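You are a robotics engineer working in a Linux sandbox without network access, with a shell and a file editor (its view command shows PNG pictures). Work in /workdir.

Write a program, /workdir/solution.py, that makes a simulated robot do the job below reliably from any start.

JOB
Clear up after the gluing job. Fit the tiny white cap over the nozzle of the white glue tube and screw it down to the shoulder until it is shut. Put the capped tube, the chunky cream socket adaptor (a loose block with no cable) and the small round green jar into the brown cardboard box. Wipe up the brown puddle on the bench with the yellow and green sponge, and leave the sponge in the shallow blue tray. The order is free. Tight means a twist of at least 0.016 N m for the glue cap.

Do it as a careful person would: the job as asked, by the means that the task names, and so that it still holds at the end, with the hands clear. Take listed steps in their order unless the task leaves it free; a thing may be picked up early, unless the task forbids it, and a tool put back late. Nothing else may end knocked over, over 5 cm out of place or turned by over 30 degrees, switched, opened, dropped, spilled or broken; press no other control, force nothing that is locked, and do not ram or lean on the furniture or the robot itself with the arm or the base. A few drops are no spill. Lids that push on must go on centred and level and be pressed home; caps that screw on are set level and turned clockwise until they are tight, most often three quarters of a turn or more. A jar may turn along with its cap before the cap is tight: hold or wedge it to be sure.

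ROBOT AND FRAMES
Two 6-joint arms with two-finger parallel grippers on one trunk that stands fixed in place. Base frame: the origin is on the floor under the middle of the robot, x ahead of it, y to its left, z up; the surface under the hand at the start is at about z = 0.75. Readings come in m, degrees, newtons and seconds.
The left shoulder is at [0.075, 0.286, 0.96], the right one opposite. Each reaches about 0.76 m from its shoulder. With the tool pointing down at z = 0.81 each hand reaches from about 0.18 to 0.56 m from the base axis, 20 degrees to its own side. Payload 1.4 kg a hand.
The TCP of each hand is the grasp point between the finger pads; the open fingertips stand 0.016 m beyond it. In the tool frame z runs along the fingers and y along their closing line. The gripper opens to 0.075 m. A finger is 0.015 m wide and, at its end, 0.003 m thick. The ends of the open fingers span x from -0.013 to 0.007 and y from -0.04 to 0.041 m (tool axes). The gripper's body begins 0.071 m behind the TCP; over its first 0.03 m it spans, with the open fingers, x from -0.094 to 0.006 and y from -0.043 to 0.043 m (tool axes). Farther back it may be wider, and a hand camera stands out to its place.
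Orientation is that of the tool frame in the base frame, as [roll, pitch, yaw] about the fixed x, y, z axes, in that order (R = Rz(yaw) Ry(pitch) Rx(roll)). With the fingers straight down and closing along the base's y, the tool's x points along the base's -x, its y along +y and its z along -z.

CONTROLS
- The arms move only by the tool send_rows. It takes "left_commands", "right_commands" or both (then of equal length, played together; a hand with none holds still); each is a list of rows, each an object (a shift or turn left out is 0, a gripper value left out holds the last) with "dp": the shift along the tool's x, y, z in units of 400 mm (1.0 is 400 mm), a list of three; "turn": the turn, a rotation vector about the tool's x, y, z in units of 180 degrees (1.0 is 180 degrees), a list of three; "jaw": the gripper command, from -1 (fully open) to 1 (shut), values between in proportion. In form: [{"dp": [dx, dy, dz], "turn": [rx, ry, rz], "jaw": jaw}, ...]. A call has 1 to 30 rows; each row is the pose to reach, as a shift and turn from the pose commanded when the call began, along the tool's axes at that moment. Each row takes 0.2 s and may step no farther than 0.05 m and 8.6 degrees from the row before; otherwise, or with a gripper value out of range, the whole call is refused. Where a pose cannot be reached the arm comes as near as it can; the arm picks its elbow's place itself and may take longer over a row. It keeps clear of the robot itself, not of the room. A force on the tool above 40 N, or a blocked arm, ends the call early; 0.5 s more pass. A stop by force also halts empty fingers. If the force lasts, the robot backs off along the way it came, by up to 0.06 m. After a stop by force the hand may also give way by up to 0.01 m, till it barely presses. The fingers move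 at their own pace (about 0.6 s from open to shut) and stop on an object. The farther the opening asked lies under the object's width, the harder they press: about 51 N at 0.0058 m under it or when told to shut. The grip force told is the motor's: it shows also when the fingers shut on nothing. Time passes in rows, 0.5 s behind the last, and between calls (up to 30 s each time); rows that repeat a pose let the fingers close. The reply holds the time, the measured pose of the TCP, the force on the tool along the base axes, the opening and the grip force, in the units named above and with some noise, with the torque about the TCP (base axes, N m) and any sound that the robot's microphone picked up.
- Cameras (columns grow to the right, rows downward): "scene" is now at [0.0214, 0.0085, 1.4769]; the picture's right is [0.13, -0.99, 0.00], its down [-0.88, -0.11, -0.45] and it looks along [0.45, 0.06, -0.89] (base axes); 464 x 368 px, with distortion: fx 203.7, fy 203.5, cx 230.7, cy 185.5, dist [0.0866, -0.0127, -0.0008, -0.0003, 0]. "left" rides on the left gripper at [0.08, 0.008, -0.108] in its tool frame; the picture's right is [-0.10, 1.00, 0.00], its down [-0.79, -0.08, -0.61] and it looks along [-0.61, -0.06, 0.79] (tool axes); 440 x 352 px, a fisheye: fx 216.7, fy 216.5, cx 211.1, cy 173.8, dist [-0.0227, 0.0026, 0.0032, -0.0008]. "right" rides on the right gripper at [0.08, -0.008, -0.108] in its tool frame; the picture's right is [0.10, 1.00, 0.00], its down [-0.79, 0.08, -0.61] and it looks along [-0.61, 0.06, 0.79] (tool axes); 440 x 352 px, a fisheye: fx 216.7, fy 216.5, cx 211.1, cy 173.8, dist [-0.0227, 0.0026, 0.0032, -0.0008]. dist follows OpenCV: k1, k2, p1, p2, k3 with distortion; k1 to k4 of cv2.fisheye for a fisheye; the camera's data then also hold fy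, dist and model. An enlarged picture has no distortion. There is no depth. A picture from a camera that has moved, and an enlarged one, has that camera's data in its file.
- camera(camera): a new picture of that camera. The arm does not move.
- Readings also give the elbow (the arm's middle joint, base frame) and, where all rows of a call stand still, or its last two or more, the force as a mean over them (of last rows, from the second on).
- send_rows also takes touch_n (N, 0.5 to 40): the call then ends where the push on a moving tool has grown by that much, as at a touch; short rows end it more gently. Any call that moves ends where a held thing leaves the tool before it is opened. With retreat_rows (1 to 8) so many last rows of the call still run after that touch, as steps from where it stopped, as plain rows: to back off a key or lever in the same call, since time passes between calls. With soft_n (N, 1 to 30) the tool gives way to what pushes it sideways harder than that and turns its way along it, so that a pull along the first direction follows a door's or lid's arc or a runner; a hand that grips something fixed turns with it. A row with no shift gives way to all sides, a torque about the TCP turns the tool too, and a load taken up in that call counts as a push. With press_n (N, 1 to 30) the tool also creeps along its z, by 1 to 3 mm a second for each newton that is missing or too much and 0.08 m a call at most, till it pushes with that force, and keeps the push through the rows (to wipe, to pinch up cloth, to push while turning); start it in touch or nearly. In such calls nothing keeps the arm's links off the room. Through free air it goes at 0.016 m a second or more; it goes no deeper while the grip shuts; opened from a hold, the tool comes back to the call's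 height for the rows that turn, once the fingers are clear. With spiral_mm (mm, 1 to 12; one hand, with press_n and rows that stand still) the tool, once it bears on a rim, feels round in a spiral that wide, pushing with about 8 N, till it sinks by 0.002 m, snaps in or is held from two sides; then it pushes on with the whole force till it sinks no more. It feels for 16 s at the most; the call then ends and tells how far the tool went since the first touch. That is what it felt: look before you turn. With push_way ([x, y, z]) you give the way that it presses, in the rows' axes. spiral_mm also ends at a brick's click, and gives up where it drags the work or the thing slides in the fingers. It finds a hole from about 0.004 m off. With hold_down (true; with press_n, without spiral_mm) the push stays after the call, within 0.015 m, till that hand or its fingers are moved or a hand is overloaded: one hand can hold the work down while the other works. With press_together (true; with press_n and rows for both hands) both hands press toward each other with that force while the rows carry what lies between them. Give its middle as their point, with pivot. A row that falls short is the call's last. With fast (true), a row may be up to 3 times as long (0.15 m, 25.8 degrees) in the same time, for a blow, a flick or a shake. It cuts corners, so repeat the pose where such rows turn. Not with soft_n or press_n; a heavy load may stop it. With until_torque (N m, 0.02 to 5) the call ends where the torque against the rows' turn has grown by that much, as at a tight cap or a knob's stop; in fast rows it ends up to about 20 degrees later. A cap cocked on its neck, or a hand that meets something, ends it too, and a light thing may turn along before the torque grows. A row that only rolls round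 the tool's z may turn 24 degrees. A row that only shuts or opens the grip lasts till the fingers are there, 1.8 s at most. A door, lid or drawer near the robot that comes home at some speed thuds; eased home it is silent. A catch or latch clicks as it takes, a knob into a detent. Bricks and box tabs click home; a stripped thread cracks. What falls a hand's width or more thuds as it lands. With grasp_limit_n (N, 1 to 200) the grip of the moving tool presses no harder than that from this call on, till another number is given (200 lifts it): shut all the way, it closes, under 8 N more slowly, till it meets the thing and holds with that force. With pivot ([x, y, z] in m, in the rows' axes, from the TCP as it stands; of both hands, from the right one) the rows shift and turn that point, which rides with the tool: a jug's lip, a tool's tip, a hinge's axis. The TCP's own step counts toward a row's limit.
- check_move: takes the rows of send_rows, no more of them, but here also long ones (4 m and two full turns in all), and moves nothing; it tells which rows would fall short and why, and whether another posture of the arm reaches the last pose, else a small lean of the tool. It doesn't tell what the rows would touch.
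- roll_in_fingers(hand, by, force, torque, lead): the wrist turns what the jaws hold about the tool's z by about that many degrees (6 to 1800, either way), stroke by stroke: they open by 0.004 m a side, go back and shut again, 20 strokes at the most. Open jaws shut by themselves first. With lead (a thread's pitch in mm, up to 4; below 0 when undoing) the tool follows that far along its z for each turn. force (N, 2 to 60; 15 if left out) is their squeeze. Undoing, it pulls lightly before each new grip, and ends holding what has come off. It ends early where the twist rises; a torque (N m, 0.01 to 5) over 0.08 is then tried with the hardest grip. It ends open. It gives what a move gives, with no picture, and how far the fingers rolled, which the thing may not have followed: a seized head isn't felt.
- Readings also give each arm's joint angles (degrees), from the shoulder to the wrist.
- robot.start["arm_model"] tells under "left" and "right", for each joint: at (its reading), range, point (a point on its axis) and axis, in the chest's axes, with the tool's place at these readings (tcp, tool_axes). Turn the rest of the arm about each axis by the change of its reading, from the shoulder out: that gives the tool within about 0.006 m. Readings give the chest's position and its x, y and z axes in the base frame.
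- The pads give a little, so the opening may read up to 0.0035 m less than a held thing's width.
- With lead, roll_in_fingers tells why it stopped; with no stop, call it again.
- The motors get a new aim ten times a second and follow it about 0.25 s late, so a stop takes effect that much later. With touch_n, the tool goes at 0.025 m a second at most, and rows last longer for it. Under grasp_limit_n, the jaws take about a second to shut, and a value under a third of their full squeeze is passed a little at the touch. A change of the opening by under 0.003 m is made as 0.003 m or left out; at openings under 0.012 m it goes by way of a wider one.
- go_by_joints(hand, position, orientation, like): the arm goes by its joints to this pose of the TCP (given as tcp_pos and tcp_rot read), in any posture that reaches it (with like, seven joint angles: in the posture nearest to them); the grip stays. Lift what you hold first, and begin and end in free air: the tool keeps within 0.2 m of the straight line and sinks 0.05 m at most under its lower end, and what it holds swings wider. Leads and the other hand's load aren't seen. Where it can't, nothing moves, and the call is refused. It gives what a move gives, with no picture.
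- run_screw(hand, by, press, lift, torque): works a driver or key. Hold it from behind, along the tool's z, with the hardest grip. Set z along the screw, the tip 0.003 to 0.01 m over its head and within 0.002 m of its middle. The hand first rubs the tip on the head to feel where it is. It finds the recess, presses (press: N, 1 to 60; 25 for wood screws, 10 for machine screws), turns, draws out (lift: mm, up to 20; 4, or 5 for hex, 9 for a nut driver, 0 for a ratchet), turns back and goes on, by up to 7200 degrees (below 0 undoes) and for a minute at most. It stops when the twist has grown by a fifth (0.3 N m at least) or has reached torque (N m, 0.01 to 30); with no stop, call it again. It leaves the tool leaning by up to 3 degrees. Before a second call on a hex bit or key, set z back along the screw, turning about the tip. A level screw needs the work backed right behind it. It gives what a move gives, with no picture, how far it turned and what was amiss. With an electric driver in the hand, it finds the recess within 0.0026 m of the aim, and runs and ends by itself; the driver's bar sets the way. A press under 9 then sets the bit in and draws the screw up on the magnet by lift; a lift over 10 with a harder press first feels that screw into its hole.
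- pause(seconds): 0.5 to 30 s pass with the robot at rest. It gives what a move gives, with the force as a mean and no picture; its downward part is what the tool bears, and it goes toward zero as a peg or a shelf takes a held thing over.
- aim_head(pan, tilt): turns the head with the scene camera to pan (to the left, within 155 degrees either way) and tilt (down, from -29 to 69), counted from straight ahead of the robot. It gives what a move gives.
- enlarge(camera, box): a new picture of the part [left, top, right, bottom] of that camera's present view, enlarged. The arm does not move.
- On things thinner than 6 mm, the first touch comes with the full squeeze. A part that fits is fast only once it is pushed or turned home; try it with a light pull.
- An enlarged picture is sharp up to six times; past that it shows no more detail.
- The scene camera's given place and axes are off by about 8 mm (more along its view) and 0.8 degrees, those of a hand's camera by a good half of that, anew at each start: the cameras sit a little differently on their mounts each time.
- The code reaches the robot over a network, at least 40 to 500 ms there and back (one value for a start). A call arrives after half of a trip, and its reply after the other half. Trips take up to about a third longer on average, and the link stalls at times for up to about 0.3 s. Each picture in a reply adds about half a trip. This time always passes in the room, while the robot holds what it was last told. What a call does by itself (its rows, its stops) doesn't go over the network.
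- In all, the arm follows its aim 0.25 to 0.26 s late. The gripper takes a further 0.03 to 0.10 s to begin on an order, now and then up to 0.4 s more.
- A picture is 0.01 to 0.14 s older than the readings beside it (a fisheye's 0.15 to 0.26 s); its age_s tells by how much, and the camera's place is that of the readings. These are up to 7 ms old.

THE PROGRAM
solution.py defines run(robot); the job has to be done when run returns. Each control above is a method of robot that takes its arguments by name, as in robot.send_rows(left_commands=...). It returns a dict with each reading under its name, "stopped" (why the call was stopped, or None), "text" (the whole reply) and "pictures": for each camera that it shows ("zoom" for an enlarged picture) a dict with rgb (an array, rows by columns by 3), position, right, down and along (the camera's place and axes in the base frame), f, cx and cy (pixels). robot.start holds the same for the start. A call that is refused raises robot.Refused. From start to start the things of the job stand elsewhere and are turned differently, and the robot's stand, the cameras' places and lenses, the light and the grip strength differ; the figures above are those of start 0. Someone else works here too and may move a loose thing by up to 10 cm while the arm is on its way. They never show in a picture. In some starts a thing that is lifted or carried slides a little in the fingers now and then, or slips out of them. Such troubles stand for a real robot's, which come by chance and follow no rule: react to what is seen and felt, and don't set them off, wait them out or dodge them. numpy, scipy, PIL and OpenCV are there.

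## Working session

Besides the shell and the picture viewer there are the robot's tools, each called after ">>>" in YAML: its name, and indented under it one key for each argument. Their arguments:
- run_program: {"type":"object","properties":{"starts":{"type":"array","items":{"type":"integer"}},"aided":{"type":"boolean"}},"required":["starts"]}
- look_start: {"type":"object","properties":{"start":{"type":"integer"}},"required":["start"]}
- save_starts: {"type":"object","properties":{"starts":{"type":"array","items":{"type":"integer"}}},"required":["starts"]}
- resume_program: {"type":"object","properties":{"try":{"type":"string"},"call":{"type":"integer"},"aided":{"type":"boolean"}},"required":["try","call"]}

Start 0 reads:
clock: 0.0
left_tcp_pos: [0.2655, 0.0643, 1.0249]
left_tcp_rot: [-178.7, 0.5, 179.9]
left_ft_force: [-0.5, 0.3, 0.1]
left_ft_torque: [-0.03, -0.01, 0.0]
left_width: 0.075
left_gripper_force: 0.1
left_joint angles: [43.1, 15.7, 0.0, 76.4, 86.7, 89.4, 43.0]
left_elbow: [0.1269, 0.2381, 1.2141]
right_tcp_pos: [0.293, -0.1577, 1.0011]
right_tcp_rot: [179.5, 0.0, -179.8]
right_ft_force: [0.4, 0.6, 0.0]
right_ft_torque: [-0.01, 0.0, 0.03]
right_width: 0.075
right_gripper_force: 0.1
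right_joint angles: [26.9, 8.4, 0.0, 90.7, 80.6, 89.5, 26.8]
right_elbow: [0.1121, -0.273, 1.221]
chest position: [0.0, -0.0002, 0.96]
chest axes: [[1.0, 0.0004, 0.0], [-0.0004, 1.0, 0.0], [0.0, 0.0, 1.0]]
head pan, tilt: [7.2, 62.9]
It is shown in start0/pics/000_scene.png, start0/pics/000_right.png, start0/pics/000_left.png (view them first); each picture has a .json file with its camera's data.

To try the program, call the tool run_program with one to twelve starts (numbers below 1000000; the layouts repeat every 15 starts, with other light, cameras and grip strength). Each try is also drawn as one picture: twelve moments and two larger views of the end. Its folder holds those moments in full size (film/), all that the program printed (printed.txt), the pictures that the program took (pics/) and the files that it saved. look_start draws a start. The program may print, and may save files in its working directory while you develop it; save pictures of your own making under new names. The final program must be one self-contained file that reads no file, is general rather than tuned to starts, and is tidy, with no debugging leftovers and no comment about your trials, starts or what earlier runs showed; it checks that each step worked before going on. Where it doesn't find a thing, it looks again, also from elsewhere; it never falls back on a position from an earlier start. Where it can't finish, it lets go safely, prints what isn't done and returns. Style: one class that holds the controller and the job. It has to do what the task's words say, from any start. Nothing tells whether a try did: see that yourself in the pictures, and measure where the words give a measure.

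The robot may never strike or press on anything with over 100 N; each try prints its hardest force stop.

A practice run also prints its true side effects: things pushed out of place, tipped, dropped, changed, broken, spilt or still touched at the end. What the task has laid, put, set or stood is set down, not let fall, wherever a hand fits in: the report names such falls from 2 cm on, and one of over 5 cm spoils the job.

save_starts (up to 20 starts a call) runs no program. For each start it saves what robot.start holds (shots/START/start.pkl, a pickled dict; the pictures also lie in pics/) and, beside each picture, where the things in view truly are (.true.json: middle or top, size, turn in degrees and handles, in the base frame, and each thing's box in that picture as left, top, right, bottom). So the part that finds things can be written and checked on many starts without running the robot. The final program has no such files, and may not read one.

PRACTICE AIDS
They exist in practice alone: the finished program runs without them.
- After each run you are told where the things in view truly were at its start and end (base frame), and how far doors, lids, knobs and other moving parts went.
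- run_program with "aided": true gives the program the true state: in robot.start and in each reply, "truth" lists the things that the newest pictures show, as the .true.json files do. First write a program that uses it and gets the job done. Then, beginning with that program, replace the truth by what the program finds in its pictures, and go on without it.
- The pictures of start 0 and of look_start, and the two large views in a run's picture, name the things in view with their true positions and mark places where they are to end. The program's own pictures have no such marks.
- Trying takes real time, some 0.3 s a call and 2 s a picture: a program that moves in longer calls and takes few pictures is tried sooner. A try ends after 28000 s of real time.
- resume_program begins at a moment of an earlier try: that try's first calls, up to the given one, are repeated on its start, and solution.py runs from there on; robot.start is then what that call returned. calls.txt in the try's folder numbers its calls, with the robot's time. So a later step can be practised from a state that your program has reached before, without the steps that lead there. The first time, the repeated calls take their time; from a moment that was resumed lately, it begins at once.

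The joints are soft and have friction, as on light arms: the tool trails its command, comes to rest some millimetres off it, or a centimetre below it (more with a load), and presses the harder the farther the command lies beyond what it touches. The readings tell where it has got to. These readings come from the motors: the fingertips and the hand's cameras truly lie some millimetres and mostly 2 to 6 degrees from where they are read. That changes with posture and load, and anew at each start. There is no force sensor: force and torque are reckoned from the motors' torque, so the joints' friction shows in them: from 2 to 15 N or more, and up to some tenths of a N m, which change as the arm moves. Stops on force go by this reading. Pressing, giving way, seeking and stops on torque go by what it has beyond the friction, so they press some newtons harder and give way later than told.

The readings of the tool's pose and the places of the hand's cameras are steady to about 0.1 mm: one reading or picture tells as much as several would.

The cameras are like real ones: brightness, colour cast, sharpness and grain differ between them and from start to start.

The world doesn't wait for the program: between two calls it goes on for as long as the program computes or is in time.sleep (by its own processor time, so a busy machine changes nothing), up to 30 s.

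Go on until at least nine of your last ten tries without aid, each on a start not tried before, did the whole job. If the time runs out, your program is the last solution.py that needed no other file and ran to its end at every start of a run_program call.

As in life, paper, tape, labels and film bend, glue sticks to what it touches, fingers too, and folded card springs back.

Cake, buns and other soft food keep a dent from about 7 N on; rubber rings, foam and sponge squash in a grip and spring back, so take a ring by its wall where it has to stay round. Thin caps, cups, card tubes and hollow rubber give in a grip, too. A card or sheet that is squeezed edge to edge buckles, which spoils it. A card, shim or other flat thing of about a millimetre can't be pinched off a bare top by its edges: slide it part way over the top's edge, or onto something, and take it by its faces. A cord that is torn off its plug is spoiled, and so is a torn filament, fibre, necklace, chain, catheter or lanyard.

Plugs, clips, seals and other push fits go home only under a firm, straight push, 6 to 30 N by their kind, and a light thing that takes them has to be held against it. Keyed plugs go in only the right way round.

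```bash
cd /workdir; ls -laR . | head -50; cat start0/pics/*.json; nproc; free -g; python3 -c "import cv2, numpy, scipy; print(cv2.__version__, numpy.__version__, scipy.__version__)"; pip list 2>/dev/null
```

```text
.:
total 16
drwxr-xr-x  4 agent agent 4096 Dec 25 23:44 .
drwxr-xr-x 22 root  root  4096 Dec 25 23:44 ..
drwxr-xr-x  2 agent agent 4096 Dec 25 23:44 pics
drwxr-xr-x  3 agent agent 4096 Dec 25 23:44 start0

./pics:
total 8
drwxr-xr-x 2 agent agent 4096 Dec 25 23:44 .
drwxr-xr-x 4 agent agent 4096 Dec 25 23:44 ..

./start0:
total 12
drwxr-xr-x 3 agent agent 4096 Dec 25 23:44 .
drwxr-xr-x 4 agent agent 4096 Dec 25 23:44 ..
drwxr-xr-x 2 agent agent 4096 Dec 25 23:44 pics

./start0/pics:
total 748
drwxr-xr-x 2 agent agent   4096 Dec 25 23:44 .
drwxr-xr-x 3 agent agent   4096 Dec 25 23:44 ..
-rw-r--r-- 1 agent agent    277 Jan  1  1970 000_left.json
-rw-r--r-- 1 agent agent 223712 Jan  1  1970 000_left.png
-rw-r--r-- 1 agent agent    275 Jan  1  1970 000_right.json
-rw-r--r-- 1 agent agent 260436 Jan  1  1970 000_right.png
-rw-r--r-- 1 agent agent    277 Jan  1  1970 000_scene.json
-rw-r--r-- 1 agent agent 254637 Jan  1  1970 000_scene.png
{"position": [0.1848, 0.0743, 1.1307], "right": [0.0979, 0.9949, -0.0214], "down": [0.7814, -0.0636, 0.6207], "along": [0.6163, -0.0776, -0.7837], "f": 216.7, "cx": 211.1, "cy": 173.8, "fy": 216.5, "dist": [-0.0227, 0.0026, 0.0032, -0.0008], "model": "fisheye", "age_s": 0.213}{"position": [0.2135, -0.1667, 1.1085], "right": [-0.1013, 0.9948, 0.0091], "down": [0.7867, 0.0745, 0.6129], "along": [0.609, 0.0692, -0.7902], "f": 216.7, "cx": 211.1, "cy": 173.8, "fy": 216.5, "dist": [-0.0227, 0.0026, 0.0032, -0.0008], "model": "fisheye", "age_s": 0.166}{"position": [0.0214, 0.0085, 1.4769], "right": [0.1253, -0.9921, 0.0], "down": [-0.8836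, -0.1115, -0.4548], "along": [0.4512, 0.057, -0.8906], "f": 203.7, "cx": 230.7, "cy": 185.5, "fy": 203.5, "dist": [0.0866, -0.0127, -0.0008, -0.0003, 0], "model": "radial", "age_s": 0.137}2
               total        used        free      shared  buff/cache   available
Mem:               3           0           3           0           0           3
Swap:              0           0           0
4.12.0 2.3.5 1.16.1
```

View /workdir/start0/pics/000_scene.png

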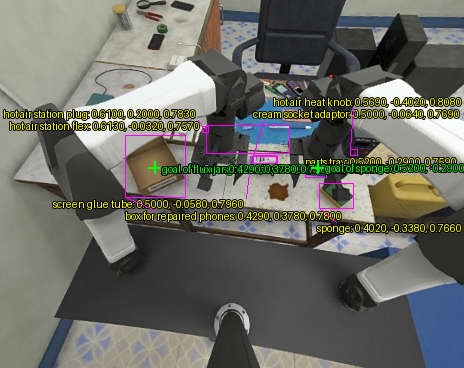

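View /workdir/start0/pics/000_right.png

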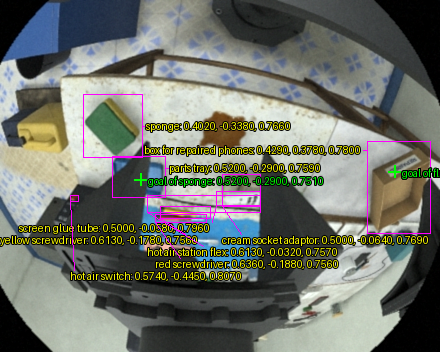

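View /workdir/start0/pics/000_left.png

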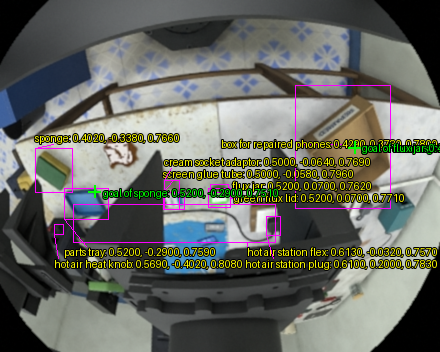

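>>> save_starts:
  starts: [0,1,2,3,4,5,6,7,8,9,10,11,12,13,14]

```text
shots/0: start.pkl, pics/000_scene.true.json, pics/000_right.true.json, pics/000_left.true.json
shots/1: start.pkl, pics/000_scene.true.json, pics/000_right.true.json, pics/000_left.true.json
shots/2: start.pkl, pics/000_scene.true.json, pics/000_right.true.json, pics/000_left.true.json
shots/3: start.pkl, pics/000_scene.true.json, pics/000_right.true.json, pics/000_left.true.json
shots/4: start.pkl, pics/000_scene.true.json, pics/000_right.true.json, pics/000_left.true.json
shots/5: start.pkl, pics/000_scene.true.json, pics/000_right.true.json, pics/000_left.true.json
shots/6: start.pkl, pics/000_scene.true.json, pics/000_right.true.json, pics/000_left.true.json
shots/7: start.pkl, pics/000_scene.true.json, pics/000_right.true.json, pics/000_left.true.json
shots/8: start.pkl, pics/000_scene.true.json, pics/000_right.true.json, pics/000_left.true.json
shots/9: start.pkl, pics/000_scene.true.json, pics/000_right.true.json, pics/000_left.true.json
shots/10: start.pkl, pics/000_scene.true.json, pics/000_right.true.json, pics/000_left.true.json
shots/11: start.pkl, pics/000_scene.true.json, pics/000_right.true.json, pics/000_left.true.json
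shots/12: start.pkl, pics/000_scene.true.json, pics/000_right.true.json, pics/000_left.true.json
shots/13: start.pkl, pics/000_scene.true.json, pics/000_right.true.json, pics/000_left.true.json
shots/14: start.pkl, pics/000_scene.true.json, pics/000_right.true.json, pics/000_left.true.json
```

>>> look_start:
  start: 1

```text
clock: 0.0
left_tcp_pos: [0.2707, 0.0385, 1.0021]
left_tcp_rot: [-179.9, 0.4, 179.9]
left_ft_force: [0.4, 0.5, -1.1]
left_ft_torque: [-0.01, 0.01, 0.04]
left_width: 0.075
left_gripper_force: 0.2
left_joint angles: [45.8, 20.9, 0.0, 74.7, 84.1, 90.2, 45.7]
left_elbow: [0.1392, 0.2182, 1.2071]
right_tcp_pos: [0.3011, -0.2942, 1.0011]
right_tcp_rot: [179.5, 0.2, 180.0]
right_ft_force: [-0.4, -1.3, -0.3]
right_ft_torque: [0.03, 0.02, 0.01]
right_width: 0.075
right_gripper_force: 0.0
right_joint angles: [0.9, 2.7, 0.0, 97.0, 80.1, 89.5, 0.9]
right_elbow: [0.0929, -0.299, 1.224]
chest position: [0.0, -0.0001, 0.9601]
chest axes: [[1.0, 0.0004, 0.0], [-0.0004, 1.0, 0.0], [0.0, 0.0, 1.0]]
head pan, tilt: [-2.8, 50.8]
pictures: runs/002_start1/pics/000_scene.png, runs/002_start1/pics/000_right.png, runs/002_start1/pics/000_left.png
```

```bash
cd /workdir; ls shots/0 shots/0/pics; for c in scene left right; do cat shots/0/pics/000_$c.true.json; echo; done; python3 -c "
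import pickle
d=pickle.load(open('shots/0/start.pkl','rb'))
for k,v in d.items():
    if k=='pictures':
        for c,p in v.items(): print(c,{a:(b if a!='rgb' else b.shape) for a,b in p.items()})
    else: print(k, v)
"
```

```text
shots/0:
pics
start.pkl

shots/0/pics:
000_left.json
000_left.png
000_left.true.json
000_right.json
000_right.png
000_right.true.json
000_scene.json
000_scene.png
000_scene.true.json
{"time_s": 0.0, "things": [{"name": "screen glue tube", "centre": [0.5, -0.058, 0.796], "size": [0.026, 0.039, 0.102], "yaw": 89.0, "tilt": 82, "foot_top_z": [0.777, 0.816], "box": [250, 156, 277, 163]}, {"name": "box for repaired phones", "centre": [0.429, 0.378, 0.78], "size": [0.2, 0.17, 0.06], "yaw": 37.0, "tilt": 0, "foot_top_z": [0.75, 0.81], "box": [125, 135, 185, 197]}, {"name": "cream socket adaptor", "centre": [0.5, -0.064, 0.769], "size": [0.084, 0.054, 0.038], "yaw": 90.0, "tilt": 0, "foot_top_z": [0.75, 0.788], "box": [253, 155, 276, 172]}, {"name": "flux jar", "centre": [0.52, 0.07, 0.762], "size": [0.042, 0.042, 0.024], "yaw": 90.0, "tilt": 0, "foot_top_z": [0.75, 0.774]}, {"name": "sponge", "centre": [0.402, -0.338, 0.766], "corners": [[0.349, -0.347, 0.753], [0.39, -0.39, 0.767], [0.455, -0.329, 0.779], [0.414, -0.285, 0.767]], "top_z": 0.782, "box": [319, 183, 353, 208]}, {"name": "parts tray", "top": [0.52, -0.29, 0.751], "size": [0.1, 0.072], "yaw": 88.0}, {"name": "green flux lid", "centre": [0.52, 0.07, 0.771], "size": [0.046, 0.046, 0.01], "yaw": 90.0, "tilt": 0, "foot_top_z": [0.766, 0.776]}, {"name": "parts tray", "centre": [0.52, -0.29, 0.759], "size": [0.11, 0.08, 0.018], "yaw": 90.0, "tilt": 0, "foot_top_z": [0.75, 0.768], "box": [305, 169, 326, 177]}, {"name": "yellow screwdriver", "centre": [0.613, -0.178, 0.756], "size": [0.124, 0.015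, 0.015], "yaw": 87.0, "tilt": 1, "foot_top_z": [0.748, 0.765]}, {"name": "hot air heat knob", "centre": [0.569, -0.402, 0.808], "handles": [[0.568, -0.402, 0.808]], "moves": "turns", "axis": [1.0, 0.0, 0.0], "pivot": [0.577, -0.402, 0.808], "now": -0.0, "shut_open": [-120.0, 120.0], "box": [350, 149, 357, 155]}, {"name": "hot air station flex", "centre": [0.613, -0.032, 0.757], "corners": [[0.585, -0.365, 0.764], [0.585, -0.365, 0.764], [0.723, 0.175, 0.756], [0.643, 0.2, 0.794]], "top_z": 0.794, "box": [206, 125, 289, 153]}, {"name": "red screwdriver", "centre": [0.636, -0.188, 0.756], "size": [0.124, 0.015, 0.015], "yaw": 98.0, "tilt": 1, "foot_top_z": [0.748, 0.765]}, {"name": "hot air station plug", "centre": [0.61, 0.2, 0.783], "size": [0.036, 0.04, 0.043], "yaw": 90.0, "tilt": 0, "foot_top_z": [0.761, 0.804], "box": [202, 126, 208, 132]}, {"name": "hot air switch", "centre": [0.574, -0.445, 0.807], "handles": [[0.572, -0.445, 0.807]], "moves": "turns", "axis": [0.0, -1.0, 0.0], "pivot": [0.577, -0.445, 0.808], "now": 12.0, "shut_open": [12.0, -12.0]}]}
{"time_s": 0.0, "things": [{"name": "screen glue tube", "centre": [0.5, -0.058, 0.796], "size": [0.026, 0.039, 0.102], "yaw": 89.0, "tilt": 82, "foot_top_z": [0.777, 0.816], "box": [163, 192, 184, 209]}, {"name": "box for repaired phones", "centre": [0.429, 0.378, 0.78], "size": [0.2, 0.17, 0.06], "yaw": 37.0, "tilt": 0, "foot_top_z": [0.75, 0.81], "box": [295, 85, 390, 208]}, {"name": "cream socket adaptor", "centre": [0.5, -0.064, 0.769], "size": [0.084, 0.054, 0.038], "yaw": 90.0, "tilt": 0, "foot_top_z": [0.75, 0.788], "box": [164, 180, 179, 209]}, {"name": "flux jar", "centre": [0.52, 0.07, 0.762], "size": [0.042, 0.042, 0.024], "yaw": 90.0, "tilt": 0, "foot_top_z": [0.75, 0.774], "box": [210, 184, 228, 192]},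 {"name": "sponge", "centre": [0.402, -0.338, 0.766], "corners": [[0.349, -0.347, 0.753], [0.39, -0.39, 0.767], [0.455, -0.329, 0.779], [0.414, -0.285, 0.767]], "top_z": 0.782, "box": [35, 148, 72, 192]}, {"name": "parts tray", "top": [0.52, -0.29, 0.751], "size": [0.1, 0.072], "yaw": 88.0}, {"name": "green flux lid", "centre": [0.52, 0.07, 0.771], "size": [0.046, 0.046, 0.01], "yaw": 90.0, "tilt": 0, "foot_top_z": [0.766, 0.776], "box": [208, 188, 230, 207]}, {"name": "parts tray", "centre": [0.52, -0.29, 0.759], "size": [0.11, 0.08, 0.018], "yaw": 90.0, "tilt": 0, "foot_top_z": [0.75, 0.768], "box": [64, 188, 108, 219]}, {"name": "yellow screwdriver", "centre": [0.613, -0.178, 0.756], "size": [0.124, 0.015, 0.015], "yaw": 87.0, "tilt": 1, "foot_top_z": [0.748, 0.765]}, {"name": "hot air heat knob", "centre": [0.569, -0.402, 0.808], "handles": [[0.568, -0.402, 0.808]], "moves": "turns", "axis": [1.0, 0.0, 0.0], "pivot": [0.577, -0.402, 0.808], "now": -0.0, "shut_open": [-120.0, 120.0], "box": [54, 224, 63, 234]}, {"name": "hot air station flex", "centre": [0.613, -0.032, 0.757], "corners": [[0.585, -0.365, 0.764], [0.585, -0.365, 0.764], [0.723, 0.175, 0.756], [0.643, 0.2, 0.794]], "top_z": 0.794, "box": [73, 204, 275, 242]}, {"name": "red screwdriver", "centre": [0.636, -0.188, 0.756], "size": [0.124, 0.015, 0.015], "yaw": 98.0, "tilt": 1, "foot_top_z": [0.748, 0.765]}, {"name": "hot air station plug", "centre": [0.61, 0.2, 0.783], "size": [0.036, 0.04, 0.043], "yaw": 90.0, "tilt": 0, "foot_top_z": [0.761, 0.804], "box": [266, 216, 280, 235]}, {"name": "hot air switch", "centre": [0.574, -0.445, 0.807], "handles": [[0.572, -0.445, 0.807]], "moves": "turns", "axis": [0.0, -1.0, 0.0], "pivot": [0.577, -0.445, 0.808], "now": 12.0, "shut_open": [12.0, -12.0]}]}
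{"time_s": 0.0, "things": [{"name": "screen glue tube", "centre": [0.5, -0.058, 0.796], "size": [0.026, 0.039, 0.102], "yaw": 89.0, "tilt": 82, "foot_top_z": [0.777, 0.816], "box": [216, 191, 260, 205]}, {"name": "box for repaired phones", "centre": [0.429, 0.378, 0.78], "size": [0.2, 0.17, 0.06], "yaw": 37.0, "tilt": 0, "foot_top_z": [0.75, 0.81], "box": [367, 141, 430, 233]}, {"name": "cream socket adaptor", "centre": [0.5, -0.064, 0.769], "size": [0.084, 0.054, 0.038], "yaw": 90.0, "tilt": 0, "foot_top_z": [0.75, 0.788], "box": [222, 174, 260, 206]}, {"name": "flux jar", "centre": [0.52, 0.07, 0.762], "size": [0.042, 0.042, 0.024], "yaw": 90.0, "tilt": 0, "foot_top_z": [0.75, 0.774]}, {"name": "sponge", "centre": [0.402, -0.338, 0.766], "corners": [[0.349, -0.347, 0.753], [0.39, -0.39, 0.767], [0.455, -0.329, 0.779], [0.414, -0.285, 0.767]], "top_z": 0.782, "box": [83, 94, 142, 157]}, {"name": "parts tray", "top": [0.52, -0.29, 0.751], "size": [0.1, 0.072], "yaw": 88.0}, {"name": "green flux lid", "centre": [0.52, 0.07, 0.771], "size": [0.046, 0.046, 0.01], "yaw": 90.0, "tilt": 0, "foot_top_z": [0.766, 0.776]}, {"name": "parts tray", "centre": [0.52, -0.29, 0.759], "size": [0.11, 0.08, 0.018], "yaw": 90.0, "tilt": 0, "foot_top_z": [0.75, 0.768], "box": [112, 156, 165, 197]}, {"name": "yellow screwdriver", "centre": [0.613, -0.178, 0.756], "size": [0.124, 0.015, 0.015], "yaw": 87.0, "tilt": 1, "foot_top_z": [0.748, 0.765], "box": [160, 206, 210, 218]}, {"name": "hot air heat knob", "centre": [0.569, -0.402, 0.808], "handles": [[0.568, -0.402, 0.808]], "moves": "turns", "axis": [1.0, 0.0, 0.0], "pivot": [0.577, -0.402, 0.808], "now": -0.0, "shut_open": [-120.0, 120.0]}, {"name": "hot air station flex", "centre": [0.613, -0.032, 0.757], "corners": [[0.585, -0.365, 0.764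], [0.585, -0.365, 0.764], [0.723, 0.175, 0.756], [0.643, 0.2, 0.794]], "top_z": 0.794, "box": [147, 195, 260, 212]}, {"name": "red screwdriver", "centre": [0.636, -0.188, 0.756], "size": [0.124, 0.015, 0.015], "yaw": 98.0, "tilt": 1, "foot_top_z": [0.748, 0.765], "box": [155, 214, 206, 222]}, {"name": "hot air station plug", "centre": [0.61, 0.2, 0.783], "size": [0.036, 0.04, 0.043], "yaw": 90.0, "tilt": 0, "foot_top_z": [0.761, 0.804]}, {"name": "hot air switch", "centre": [0.574, -0.445, 0.807], "handles": [[0.572, -0.445, 0.807]], "moves": "turns", "axis": [0.0, -1.0, 0.0], "pivot": [0.577, -0.445, 0.808], "now": 12.0, "shut_open": [12.0, -12.0], "box": [70, 195, 78, 201]}]}
stopped None
text clock: 0.0
left_tcp_pos: [0.2655, 0.0643, 1.0249]
left_tcp_rot: [-178.7, 0.5, 179.9]
left_ft_force: [-0.5, 0.3, 0.1]
left_ft_torque: [-0.03, -0.01, 0.0]
left_width: 0.075
left_gripper_force: 0.1
left_joint angles: [43.1, 15.7, 0.0, 76.4, 86.7, 89.4, 43.0]
left_elbow: [0.1269, 0.2381, 1.2141]
right_tcp_pos: [0.293, -0.1577, 1.0011]
right_tcp_rot: [179.5, 0.0, -179.8]
right_ft_force: [0.4, 0.6, 0.0]
right_ft_torque: [-0.01, 0.0, 0.03]
right_width: 0.075
right_gripper_force: 0.1
right_joint angles: [26.9, 8.4, 0.0, 90.7, 80.6, 89.5, 26.8]
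right_elbow: [0.1121, -0.273, 1.221]
chest position: [0.0, -0.0002, 0.96]
chest axes: [[1.0, 0.0004, 0.0], [-0.0004, 1.0, 0.0], [0.0, 0.0, 1.0]]
head pan, tilt: [7.2, 62.9]
clock 0.0
left_tcp_pos [0.2655, 0.0643, 1.0249]
left_tcp_rot [-178.7, 0.5, 179.9]
left_ft_force [-0.5, 0.3, 0.1]
left_ft_torque [-0.03, -0.01, 0.0]
left_width 0.075
left_gripper_force 0.1
left_joint angles [43.1, 15.7, 0.0, 76.4, 86.7, 89.4, 43.0]
left_elbow [0.1269, 0.2381, 1.2141]
right_tcp_pos [0.293, -0.1577, 1.0011]
right_tcp_rot [179.5, 0.0, -179.8]
right_ft_force [0.4, 0.6, 0.0]
right_ft_torque [-0.01, 0.0, 0.03]
right_width 0.075
right_gripper_force 0.1
right_joint angles [26.9, 8.4, 0.0, 90.7, 80.6, 89.5, 26.8]
right_elbow [0.1121, -0.273, 1.221]
chest position [0.0, -0.0002, 0.96]
chest axes [[1.0, 0.0004, 0.0], [-0.0004, 1.0, 0.0], [0.0, 0.0, 1.0]]
head pan, tilt [7.2, 62.9]
scene {'position': array([0.0214, 0.0085, 1.4769]), 'right': array([ 0.1253, -0.9921,  0.    ]), 'down': array([-0.8836, -0.1115, -0.4548]), 'along': array([ 0.4512,  0.057 , -0.8906]), 'f': 203.7, 'cx': 230.7, 'cy': 185.5, 'fy': 203.5, 'dist': array([ 0.0866, -0.0127, -0.0008, -0.0003,  0.    ]), 'model': 'radial', 'age_s': 0.137, 'rgb': (368, 464, 3)}
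right {'position': array([ 0.2135, -0.1667,  1.1085]), 'right': array([-0.1013,  0.9948,  0.0091]), 'down': array([0.7867, 0.0745, 0.6129]), 'along': array([ 0.609 ,  0.0692, -0.7902]), 'f': 216.7, 'cx': 211.1, 'cy': 173.8, 'fy': 216.5, 'dist': array([-0.0227,  0.0026,  0.0032, -0.0008]), 'model': 'fisheye', 'age_s': 0.166, 'rgb': (352, 440, 3)}
left {'position': array([0.1848, 0.0743, 1.1307]), 'right': array([ 0.0979,  0.9949, -0.0214]), 'down': array([ 0.7814, -0.0636,  0.6207]), 'along': array([ 0.6163, -0.0776, -0.7837]), 'f': 216.7, 'cx': 211.1, 'cy': 173.8, 'fy': 216.5, 'dist': array([-0.0227,  0.0026,  0.0032, -0.0008]), 'model': 'fisheye', 'age_s': 0.213, 'rgb': (352, 440, 3)}
arm_model {'left': {'at': [43.08, 15.65, 0.0, 76.4, 86.72, 89.41, 42.95], 'range': [[-148.0, 173.0], [-88.0, 118.0], [0.0, 0.0], [2.0, 175.0], [-88.0, 88.0], [2.0, 178.0], [-118.0, 118.0]], 'point': [[0.06, 0.3, -0.0409], [0.0746, 0.2863, 0.0], [0.0746, 0.2863, 0.0], [0.1266, 0.2377, 0.2542], [0.307, 0.069, 0.3054], [0.3371, 0.041, 0.2323], [0.3085, 0.0671, 0.1961]], 'axis': [[0.0, 0.0, -1.0], [0.683, 0.7305, 0.0], [0.0, 0.0, 0.0], [0.683, 0.7305, 0.0], [0.683, 0.7305, 0.0], [0.7303, -0.6828, 0.0215], [-0.0086, 0.0222, 0.9997]], 'slides': [False, False, False, False, False, False, False], 'tcp': [0.2656, 0.0643, 0.0648], 'tool_axes': [[-1.0, 0.0022, -0.0087], [0.0024, 0.9998, -0.0222], [0.0086, -0.0222, -0.9997]]}, 'right': {'at': [26.94, 8.45, 0.0, 90.71, 80.63, 89.53, 26.81], 'range': [[-148.0, 173.0], [-88.0, 118.0], [0.0, 0.0], [2.0, 175.0], [-88.0, 88.0], [2.0, 178.0], [-118.0, 118.0]], 'point': [[0.06, -0.3, -0.0409], [0.0778, -0.2909, 0.0], [0.0778, -0.2909, 0.0], [0.1124, -0.2733, 0.2611], [0.3365, -0.1594, 0.2814], [0.372, -0.1414, 0.2075], [0.3368, -0.159, 0.1721]], 'axis': [[0.0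, 0.0, 1.0], [-0.4531, 0.8915, 0.0], [0.0, 0.0, 0.0], [-0.4531, 0.8915, 0.0], [-0.4531, 0.8915, 0.0], [-0.8915, -0.4531, -0.0038], [-0.0003, 0.0091, -1.0]], 'slides': [False, False, False, False, False, False, False], 'tcp': [0.2927, -0.1579, 0.0411], 'tool_axes': [[-1.0, -0.0023, 0.0003], [-0.0023, 1.0, 0.0091], [-0.0003, 0.0091, -1.0]]}}
```

```bash
cd /workdir; python3 -c "
import json,glob
for s in range(15):
    seen={}
    for c in ['scene','left','right']:
        for t in json.load(open(f'shots/{s}/pics/000_{c}.true.json'))['things']:
            t=dict(t); t.pop('box',None)
            seen[(t['name'],'top' in t)]=t
    print('==',s)
    for k,t in seen.items():
        if 'hot air' in k[0] or 'screwdriver' in k[0] or k[1]: continue
        print('  ',t['name'],t.get('centre'),t.get('size'),t.get('yaw'),t.get('tilt'),t.get('foot_top_z'),t.get('corners',''))
"
python3 -c "
import pickle,cv2,numpy as np
ims=[]
for s in range(15):
    d=pickle.load(open(f'/workdir/shots/{s}/start.pkl','rb'))
    ims.append(d['pictures']['scene']['rgb'][:,:,::-1])
    print(s,d['left_tcp_pos'],d['right_tcp_pos'],d['head pan, tilt'],d['pictures']['scene']['position'],d['pictures']['scene']['f'],d['pictures']['left']['f'],d['chest position'], ims[-1].shape)
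ims.append(ims[0]*0)
cv2.imwrite('/tmp/a.png',np.vstack([np.hstack(ims[i*4:i*4+4]) for i in range(4)]))
"
```

```text
== 0
   screen glue tube [0.5, -0.058, 0.796] [0.026, 0.039, 0.102] 89.0 82 [0.777, 0.816] 
   box for repaired phones [0.429, 0.378, 0.78] [0.2, 0.17, 0.06] 37.0 0 [0.75, 0.81] 
   cream socket adaptor [0.5, -0.064, 0.769] [0.084, 0.054, 0.038] 90.0 0 [0.75, 0.788] 
   flux jar [0.52, 0.07, 0.762] [0.042, 0.042, 0.024] 90.0 0 [0.75, 0.774] 
   sponge [0.402, -0.338, 0.766] None None None None [[0.349, -0.347, 0.753], [0.39, -0.39, 0.767], [0.455, -0.329, 0.779], [0.414, -0.285, 0.767]]
   green flux lid [0.52, 0.07, 0.771] [0.046, 0.046, 0.01] 90.0 0 [0.766, 0.776] 
   parts tray [0.52, -0.29, 0.759] [0.11, 0.08, 0.018] 90.0 0 [0.75, 0.768] 
== 1
   screen glue tube [0.5, -0.108, 0.796] [0.026, 0.039, 0.102] 89.0 82 [0.777, 0.816] 
   box for repaired phones [0.427, 0.289, 0.78] [0.2, 0.17, 0.06] 19.0 0 [0.75, 0.81] 
   cream socket adaptor [0.5, -0.114, 0.769] [0.084, 0.054, 0.038] 90.0 0 [0.75, 0.788] 
   flux jar [0.52, 0.02, 0.762] [0.042, 0.042, 0.024] 90.0 0 [0.75, 0.774] 
   sponge [0.352, -0.317, 0.766] None None None None [[0.299, -0.311, 0.767], [0.326, -0.364, 0.753], [0.406, -0.323, 0.753], [0.378, -0.27, 0.753]]
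   parts tray [0.42, -0.443, 0.759] [0.11, 0.08, 0.018] 149.0 0 [0.75, 0.768] 
   green flux lid [0.52, 0.02, 0.771] [0.046, 0.046, 0.01] 90.0 0 [0.766, 0.776] 
   charging hub plug [0.61, 0.247, 0.783] [0.036, 0.04, 0.043] 90.0 0 [0.761, 0.804] 
== 2
   screen glue tube [0.5, -0.058, 0.796] [0.026, 0.039, 0.102] 89.0 82 [0.777, 0.816] 
   box for repaired phones [0.44, 0.312, 0.78] [0.2, 0.17, 0.06] 7.0 0 [0.75, 0.81] 
   cream socket adaptor [0.5, -0.064, 0.769] [0.084, 0.054, 0.038] 90.0 0 [0.75, 0.788] 
   flux jar [0.52, 0.07, 0.762] [0.042, 0.042, 0.024] 90.0 0 [0.75, 0.774] 
   sponge [0.408, -0.319, 0.766] None None None None [[0.36, -0.343, 0.753], [0.412, -0.373, 0.753], [0.456, -0.295, 0.767], [0.404, -0.265, 0.753]]
   green flux lid [0.52, 0.07, 0.771] [0.046, 0.046, 0.01] 90.0 0 [0.766, 0.776] 
   parts tray [0.52, -0.29, 0.759] [0.11, 0.08, 0.018] 90.0 0 [0.75, 0.768] 
   grey phone battery [0.645, 0.05, 0.753] [0.034, 0.053, 0.005] 172.0 0 [0.75, 0.755] 
== 3
   screen glue tube [0.5, -0.058, 0.796] [0.026, 0.039, 0.102] 89.0 82 [0.777, 0.816] 
   box for repaired phones [0.432, 0.347, 0.78] [0.2, 0.17, 0.06] -62.0 0 [0.75, 0.81] 
   cream socket adaptor [0.5, -0.064, 0.769] [0.084, 0.054, 0.038] 90.0 0 [0.75, 0.788] 
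   flux jar [0.52, 0.07, 0.762] [0.042, 0.042, 0.024] 90.0 0 [0.75, 0.774] 
   sponge [0.405, -0.278, 0.766] None None None None [[0.354, -0.295, 0.753], [0.44, -0.319, 0.753], [0.456, -0.261, 0.753], [0.37, -0.237, 0.779]]
   green flux lid [0.52, 0.07, 0.771] [0.046, 0.046, 0.01] 90.0 0 [0.766, 0.776] 
   parts tray [0.52, -0.29, 0.759] [0.11, 0.08, 0.018] 90.0 0 [0.75, 0.768] 
== 4
   screen glue tube [0.5, -0.108, 0.796] [0.026, 0.039, 0.102] 89.0 82 [0.777, 0.816] 
   box for repaired phones [0.427, 0.25, 0.78] [0.2, 0.17, 0.06] -78.0 0 [0.75, 0.81] 
   cream socket adaptor [0.5, -0.114, 0.769] [0.084, 0.054, 0.038] 90.0 0 [0.75, 0.788] 
   flux jar [0.52, 0.02, 0.762] [0.042, 0.042, 0.024] 90.0 0 [0.75, 0.774] 
   sponge [0.41, -0.3, 0.766] None None None None [[0.38, -0.255, 0.753], [0.38, -0.345, 0.753], [0.44, -0.345, 0.753], [0.44, -0.255, 0.779]]
   parts tray [0.409, -0.42, 0.759] [0.11, 0.08, 0.018] 17.0 0 [0.75, 0.768] 
   green flux lid [0.52, 0.02, 0.771] [0.046, 0.046, 0.01] 90.0 0 [0.766, 0.776] 
   grey phone battery [0.645, 0.0, 0.753] [0.034, 0.053, 0.005] 172.0 0 [0.75, 0.755] 
== 5
   screen glue tube [0.5, -0.058, 0.796] [0.026, 0.039, 0.102] 89.0 82 [0.777, 0.816] 
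   box for repaired phones [0.391, 0.372, 0.78] [0.2, 0.17, 0.06] 174.0 0 [0.75, 0.81] 
   cream socket adaptor [0.5, -0.064, 0.769] [0.084, 0.054, 0.038] 90.0 0 [0.75, 0.788] 
   flux jar [0.52, 0.07, 0.762] [0.042, 0.042, 0.024] 90.0 0 [0.75, 0.774] 
   sponge [0.353, -0.268, 0.766] None None None None [[0.3, -0.258, 0.753], [0.324, -0.313, 0.767], [0.406, -0.277, 0.779], [0.382, -0.223, 0.753]]
   green flux lid [0.52, 0.07, 0.771] [0.046, 0.046, 0.01] 90.0 0 [0.766, 0.776] 
   parts tray [0.476, -0.4, 0.759] [0.11, 0.08, 0.018] -26.0 0 [0.75, 0.768] 
== 6
   screen glue tube [0.5, -0.059, 0.796] [0.026, 0.039, 0.102] 89.0 82 [0.777, 0.816] 
   box for repaired phones [0.424, 0.316, 0.78] [0.2, 0.17, 0.06] -52.0 0 [0.75, 0.81] 
   cream socket adaptor [0.5, -0.064, 0.769] [0.084, 0.054, 0.038] 90.0 0 [0.75, 0.788] 
   flux jar [0.52, 0.07, 0.762] [0.042, 0.042, 0.024] 90.0 0 [0.75, 0.774] 
   sponge [0.408, -0.378, 0.766] None None None None [[0.369, -0.341, 0.753], [0.389, -0.428, 0.767], [0.447, -0.415, 0.753], [0.427, -0.328, 0.753]]
   green flux lid [0.52, 0.07, 0.771] [0.046, 0.046, 0.01] 90.0 0 [0.766, 0.776] 
   parts tray [0.506, -0.236, 0.759] [0.11, 0.08, 0.018] -171.0 0 [0.75, 0.768] 
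   grey phone battery [0.645, 0.05, 0.753] [0.034, 0.053, 0.005] 172.0 0 [0.75, 0.755] 
== 7
   screen glue tube [0.5, -0.058, 0.796] [0.026, 0.039, 0.102] 89.0 82 [0.777, 0.816] 
   box for repaired phones [0.402, 0.26, 0.78] [0.2, 0.17, 0.06] 54.0 0 [0.75, 0.81] 
   cream socket adaptor [0.5, -0.064, 0.769] [0.084, 0.054, 0.038] 90.0 0 [0.75, 0.788] 
   flux jar [0.52, 0.07, 0.762] [0.042, 0.042, 0.024] 90.0 0 [0.75, 0.774] 
   sponge [0.381, -0.374, 0.766] None None None None [[0.327, -0.378, 0.753], [0.364, -0.425, 0.767], [0.435, -0.37, 0.779], [0.398, -0.323, 0.753]]
   green flux lid [0.52, 0.07, 0.771] [0.046, 0.046, 0.01] 90.0 0 [0.766, 0.776] 
   parts tray [0.512, -0.261, 0.759] [0.11, 0.08, 0.018] 90.0 0 [0.75, 0.768] 
== 8
   screen glue tube [0.5, -0.109, 0.796] [0.026, 0.039, 0.102] 89.0 82 [0.777, 0.816] 
   box for repaired phones [0.413, 0.293, 0.78] [0.2, 0.17, 0.06] -27.0 0 [0.75, 0.81] 
   cream socket adaptor [0.5, -0.114, 0.769] [0.084, 0.054, 0.038] 90.0 0 [0.75, 0.788] 
   flux jar [0.52, 0.02, 0.762] [0.042, 0.042, 0.024] 90.0 0 [0.75, 0.774] 
   sponge [0.379, -0.367, 0.766] None None None None [[0.346, -0.41, 0.753], [0.406, -0.414, 0.753], [0.412, -0.324, 0.779], [0.352, -0.32, 0.753]]
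   green flux lid [0.52, 0.02, 0.771] [0.046, 0.046, 0.01] 90.0 0 [0.766, 0.776] 
   parts tray [0.479, -0.441, 0.759] [0.11, 0.08, 0.018] -100.0 0 [0.75, 0.768] 
== 9
   screen glue tube [0.55, -0.059, 0.796] [0.026, 0.039, 0.102] 89.0 82 [0.777, 0.816] 
   box for repaired phones [0.496, 0.306, 0.78] [0.2, 0.17, 0.06] -8.0 0 [0.75, 0.81] 
   cream socket adaptor [0.55, -0.064, 0.769] [0.084, 0.054, 0.038] 90.0 0 [0.75, 0.788] 
   flux jar [0.57, 0.07, 0.762] [0.042, 0.042, 0.024] 90.0 0 [0.75, 0.774] 
   sponge [0.455, -0.369, 0.766] None None None None [[0.402, -0.381, 0.753], [0.446, -0.422, 0.767], [0.508, -0.357, 0.779], [0.464, -0.316, 0.767]]
   parts tray [0.57, -0.29, 0.759] [0.11, 0.08, 0.018] 90.0 0 [0.75, 0.768] 
   green flux lid [0.57, 0.07, 0.771] [0.046, 0.046, 0.01] 90.0 0 [0.766, 0.776] 
== 10
   screen glue tube [0.5, -0.059, 0.796] [0.026, 0.039, 0.102] 89.0 82 [0.777, 0.816] 
   box for repaired phones [0.465, 0.361, 0.78] [0.2, 0.17, 0.06] 94.0 0 [0.75, 0.81] 
   cream socket adaptor [0.5, -0.064, 0.769] [0.084, 0.054, 0.038] 90.0 0 [0.75, 0.788] 
   flux jar [0.52, 0.07, 0.762] [0.042, 0.042, 0.024] 90.0 0 [0.75, 0.774] 
   sponge [0.413, -0.347, 0.766] None None None None [[0.363, -0.367, 0.767], [0.412, -0.401, 0.753], [0.463, -0.327, 0.753], [0.414, -0.293, 0.753]]
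   green flux lid [0.52, 0.07, 0.771] [0.046, 0.046, 0.01] 90.0 0 [0.766, 0.776] 
   parts tray [0.52, -0.29, 0.759] [0.11, 0.08, 0.018] 90.0 0 [0.75, 0.768] 
== 11
   screen glue tube [0.45, -0.059, 0.796] [0.026, 0.039, 0.102] 89.0 82 [0.777, 0.816] 
   box for repaired phones [0.386, 0.237, 0.78] [0.2, 0.17, 0.06] -121.0 0 [0.75, 0.81] 
   cream socket adaptor [0.45, -0.064, 0.769] [0.084, 0.054, 0.038] 90.0 0 [0.75, 0.788] 
   flux jar [0.47, 0.07, 0.762] [0.042, 0.042, 0.024] 90.0 0 [0.75, 0.774] 
   sponge [0.289, -0.311, 0.766] None None None None [[0.251, -0.273, 0.767], [0.268, -0.361, 0.779], [0.327, -0.35, 0.767], [0.31, -0.261, 0.753]]
   green flux lid [0.47, 0.07, 0.771] [0.046, 0.046, 0.01] 90.0 0 [0.766, 0.776] 
   parts tray [0.429, -0.399, 0.759] [0.11, 0.08, 0.018] 60.0 0 [0.75, 0.768] 
== 12
   screen glue tube [0.45, -0.109, 0.796] [0.026, 0.039, 0.102] 89.0 82 [0.777, 0.816] 
   box for repaired phones [0.344, 0.188, 0.78] [0.2, 0.17, 0.06] 70.0 0 [0.75, 0.81] 
   cream socket adaptor [0.45, -0.114, 0.769] [0.084, 0.054, 0.038] 90.0 0 [0.75, 0.788] 
   flux jar [0.47, 0.02, 0.762] [0.042, 0.042, 0.024] 90.0 0 [0.75, 0.774] 
   sponge [0.337, -0.417, 0.766] None None None None [[0.283, -0.418, 0.753], [0.359, -0.466, 0.753], [0.391, -0.416, 0.753], [0.315, -0.368, 0.767]]
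   glue cap [0.45, -0.22, 0.76] [0.012, 0.011, 0.019] 90.0 0 [0.75, 0.769] 
   parts tray [0.47, -0.34, 0.759] [0.11, 0.08, 0.018] 90.0 0 [0.75, 0.768] 
   black phone charger [0.56, 0.344, 0.792] [0.036, 0.04, 0.061] 90.0 0 [0.761, 0.822] 
   soldering station plug [0.56, 0.441, 0.783] [0.036, 0.04, 0.043] 90.0 0 [0.761, 0.804] 
   charging hub plug [0.56, 0.247, 0.783] [0.036, 0.04, 0.043] 90.0 0 [0.761, 0.804] 
   soldering station flex [0.619, 0.493, 0.766] None None None None [[0.593, 0.441, 0.794], [0.636, 0.451, 0.768], [0.6, 0.574, 0.764], [0.6, 0.574, 0.764]]
== 13
   screen glue tube [0.45, -0.058, 0.796] [0.026, 0.039, 0.102] 89.0 82 [0.777, 0.816] 
   box for repaired phones [0.372, 0.37, 0.78] [0.2, 0.17, 0.06] -16.0 0 [0.75, 0.81] 
   cream socket adaptor [0.45, -0.064, 0.769] [0.084, 0.054, 0.038] 90.0 0 [0.75, 0.788] 
   flux jar [0.47, 0.07, 0.762] [0.042, 0.042, 0.024] 90.0 0 [0.75, 0.774] 
   sponge [0.386, -0.241, 0.766] None None None None [[0.339, -0.268, 0.753], [0.429, -0.274, 0.753], [0.433, -0.214, 0.767], [0.344, -0.208, 0.779]]
   green flux lid [0.47, 0.07, 0.771] [0.046, 0.046, 0.01] 90.0 0 [0.766, 0.776] 
   parts tray [0.419, -0.391, 0.759] [0.11, 0.08, 0.018] -43.0 0 [0.75, 0.768] 
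   grey phone battery [0.595, 0.05, 0.753] [0.034, 0.053, 0.005] 172.0 0 [0.75, 0.755] 
   charging hub plug [0.56, 0.297, 0.783] [0.036, 0.04, 0.043] 90.0 0 [0.761, 0.804] 
== 14
   screen glue tube [0.5, -0.059, 0.796] [0.026, 0.039, 0.102] 89.0 82 [0.777, 0.816] 
   box for repaired phones [0.4, 0.259, 0.78] [0.2, 0.17, 0.06] 151.0 0 [0.75, 0.81] 
   cream socket adaptor [0.5, -0.064, 0.769] [0.084, 0.054, 0.038] 90.0 0 [0.75, 0.788] 
   flux jar [0.52, 0.07, 0.762] [0.042, 0.042, 0.024] 90.0 0 [0.75, 0.774] 
   sponge [0.449, -0.264, 0.766] None None None None [[0.396, -0.273, 0.767], [0.437, -0.317, 0.753], [0.502, -0.255, 0.753], [0.461, -0.211, 0.753]]
   green flux lid [0.52, 0.07, 0.771] [0.046, 0.046, 0.01] 90.0 0 [0.766, 0.776] 
   parts tray [0.473, -0.403, 0.759] [0.11, 0.08, 0.018] 164.0 0 [0.75, 0.768] 
   grey phone battery [0.645, 0.05, 0.753] [0.034, 0.053, 0.005] 172.0 0 [0.75, 0.755] 
0 [0.2655, 0.0643, 1.0249] [0.293, -0.1577, 1.0011] [7.2, 62.9] [0.0214 0.0085 1.4769] 203.7 216.7 [0.0, -0.0002, 0.96] (368, 464, 3)
1 [0.2707, 0.0385, 1.0021] [0.3011, -0.2942, 1.0011] [-2.8, 50.8] [ 0.0368 -0.0041  1.493 ] 185.6 216.7 [0.0, -0.0001, 0.9601] (368, 464, 3)
2 [0.2707, 0.0403, 1.0021] [0.2923, -0.1584, 1.0011] [4.0, 63.2] [0.0215 0.0047 1.4766] 215.9 216.7 [-0.0, 0.0, 0.96] (368, 464, 3)
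3 [0.2616, 0.0802, 1.0012] [0.2961, -0.153, 1.0012] [8.9, 53.1] [0.0333 0.0124 1.4897] 190.5 216.7 [-0.0001, 0.0001, 0.9601] (368, 464, 3)
4 [0.2719, 0.031, 1.0022] [0.3005, -0.2554, 1.0013] [-10.5, 52.8] [ 0.0334 -0.0146  1.4901] 172.2 216.7 [0.0001, -0.0001, 0.9599] (368, 464, 3)
5 [0.2609, 0.0784, 1.0018] [0.2805, -0.1807, 1.0011] [0.2, 61.7] [2.3600e-02 2.0000e-04 1.4783e+00] 179.0 216.7 [-0.0001, 0.0001, 0.9598] (368, 464, 3)
6 [0.2674, 0.0494, 1.0024] [0.2883, -0.1677, 1.0237] [1.1, 60.5] [2.5200e-02 1.4000e-03 1.4799e+00] 229.5 216.7 [-0.0, 0.0, 0.9599] (368, 464, 3)
7 [0.263, 0.0695, 1.0023] [0.2921, -0.1595, 1.0011] [-1.2, 68.8] [ 1.3700e-02 -1.3000e-03  1.4704e+00] 159.3 216.7 [-0.0002, 0.0, 0.9601] (368, 464, 3)
8 [0.2726, 0.0212, 1.0022] [0.3143, -0.2373, 1.0217] [-1.6, 65.8] [ 0.0179 -0.0017  1.4736] 228.4 216.7 [-0.0001, -0.0001, 0.96] (368, 464, 3)
9 [0.2667, 0.0634, 1.0022] [0.3271, -0.2202, 1.0014] [1.4, 68.0] [1.4800e-02 1.4000e-03 1.4712e+00] 178.6 216.7 [0.0, -0.0, 0.9601] (368, 464, 3)
10 [0.266, 0.0658, 1.0018] [0.276, -0.1878, 1.0272] [5.4, 63.2] [0.0213 0.0063 1.4766] 188.7 216.7 [-0.0, -0.0002, 0.96] (368, 464, 3)
11 [0.2693, 0.0476, 1.002] [0.3208, -0.2294, 1.0011] [-7.8, 68.8] [ 0.0132 -0.0081  1.4704] 202.9 216.7 [-0.0, 0.0001, 0.96] (368, 464, 3)
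12 [0.3034, 0.3883, 0.9984] [0.275, -0.2827, 1.0008] [-3.4, 67.0] [ 0.0163 -0.0037  1.4724] 220.3 216.7 [-0.0001, 0.0, 0.96] (368, 464, 3)
13 [0.2706, 0.0403, 1.0024] [0.2869, -0.1664, 1.001] [8.5, 51.3] [0.0354 0.0122 1.4922] 161.3 216.7 [-0.0, -0.0002, 0.9601] (368, 464, 3)
14 [0.2691, 0.0513, 1.0025] [0.3283, -0.2182, 1.0018] [-3.5, 51.9] [ 0.0355 -0.005   1.4913] 176.6 216.7 [-0.0001, -0.0, 0.9602] (368, 464, 3)
```

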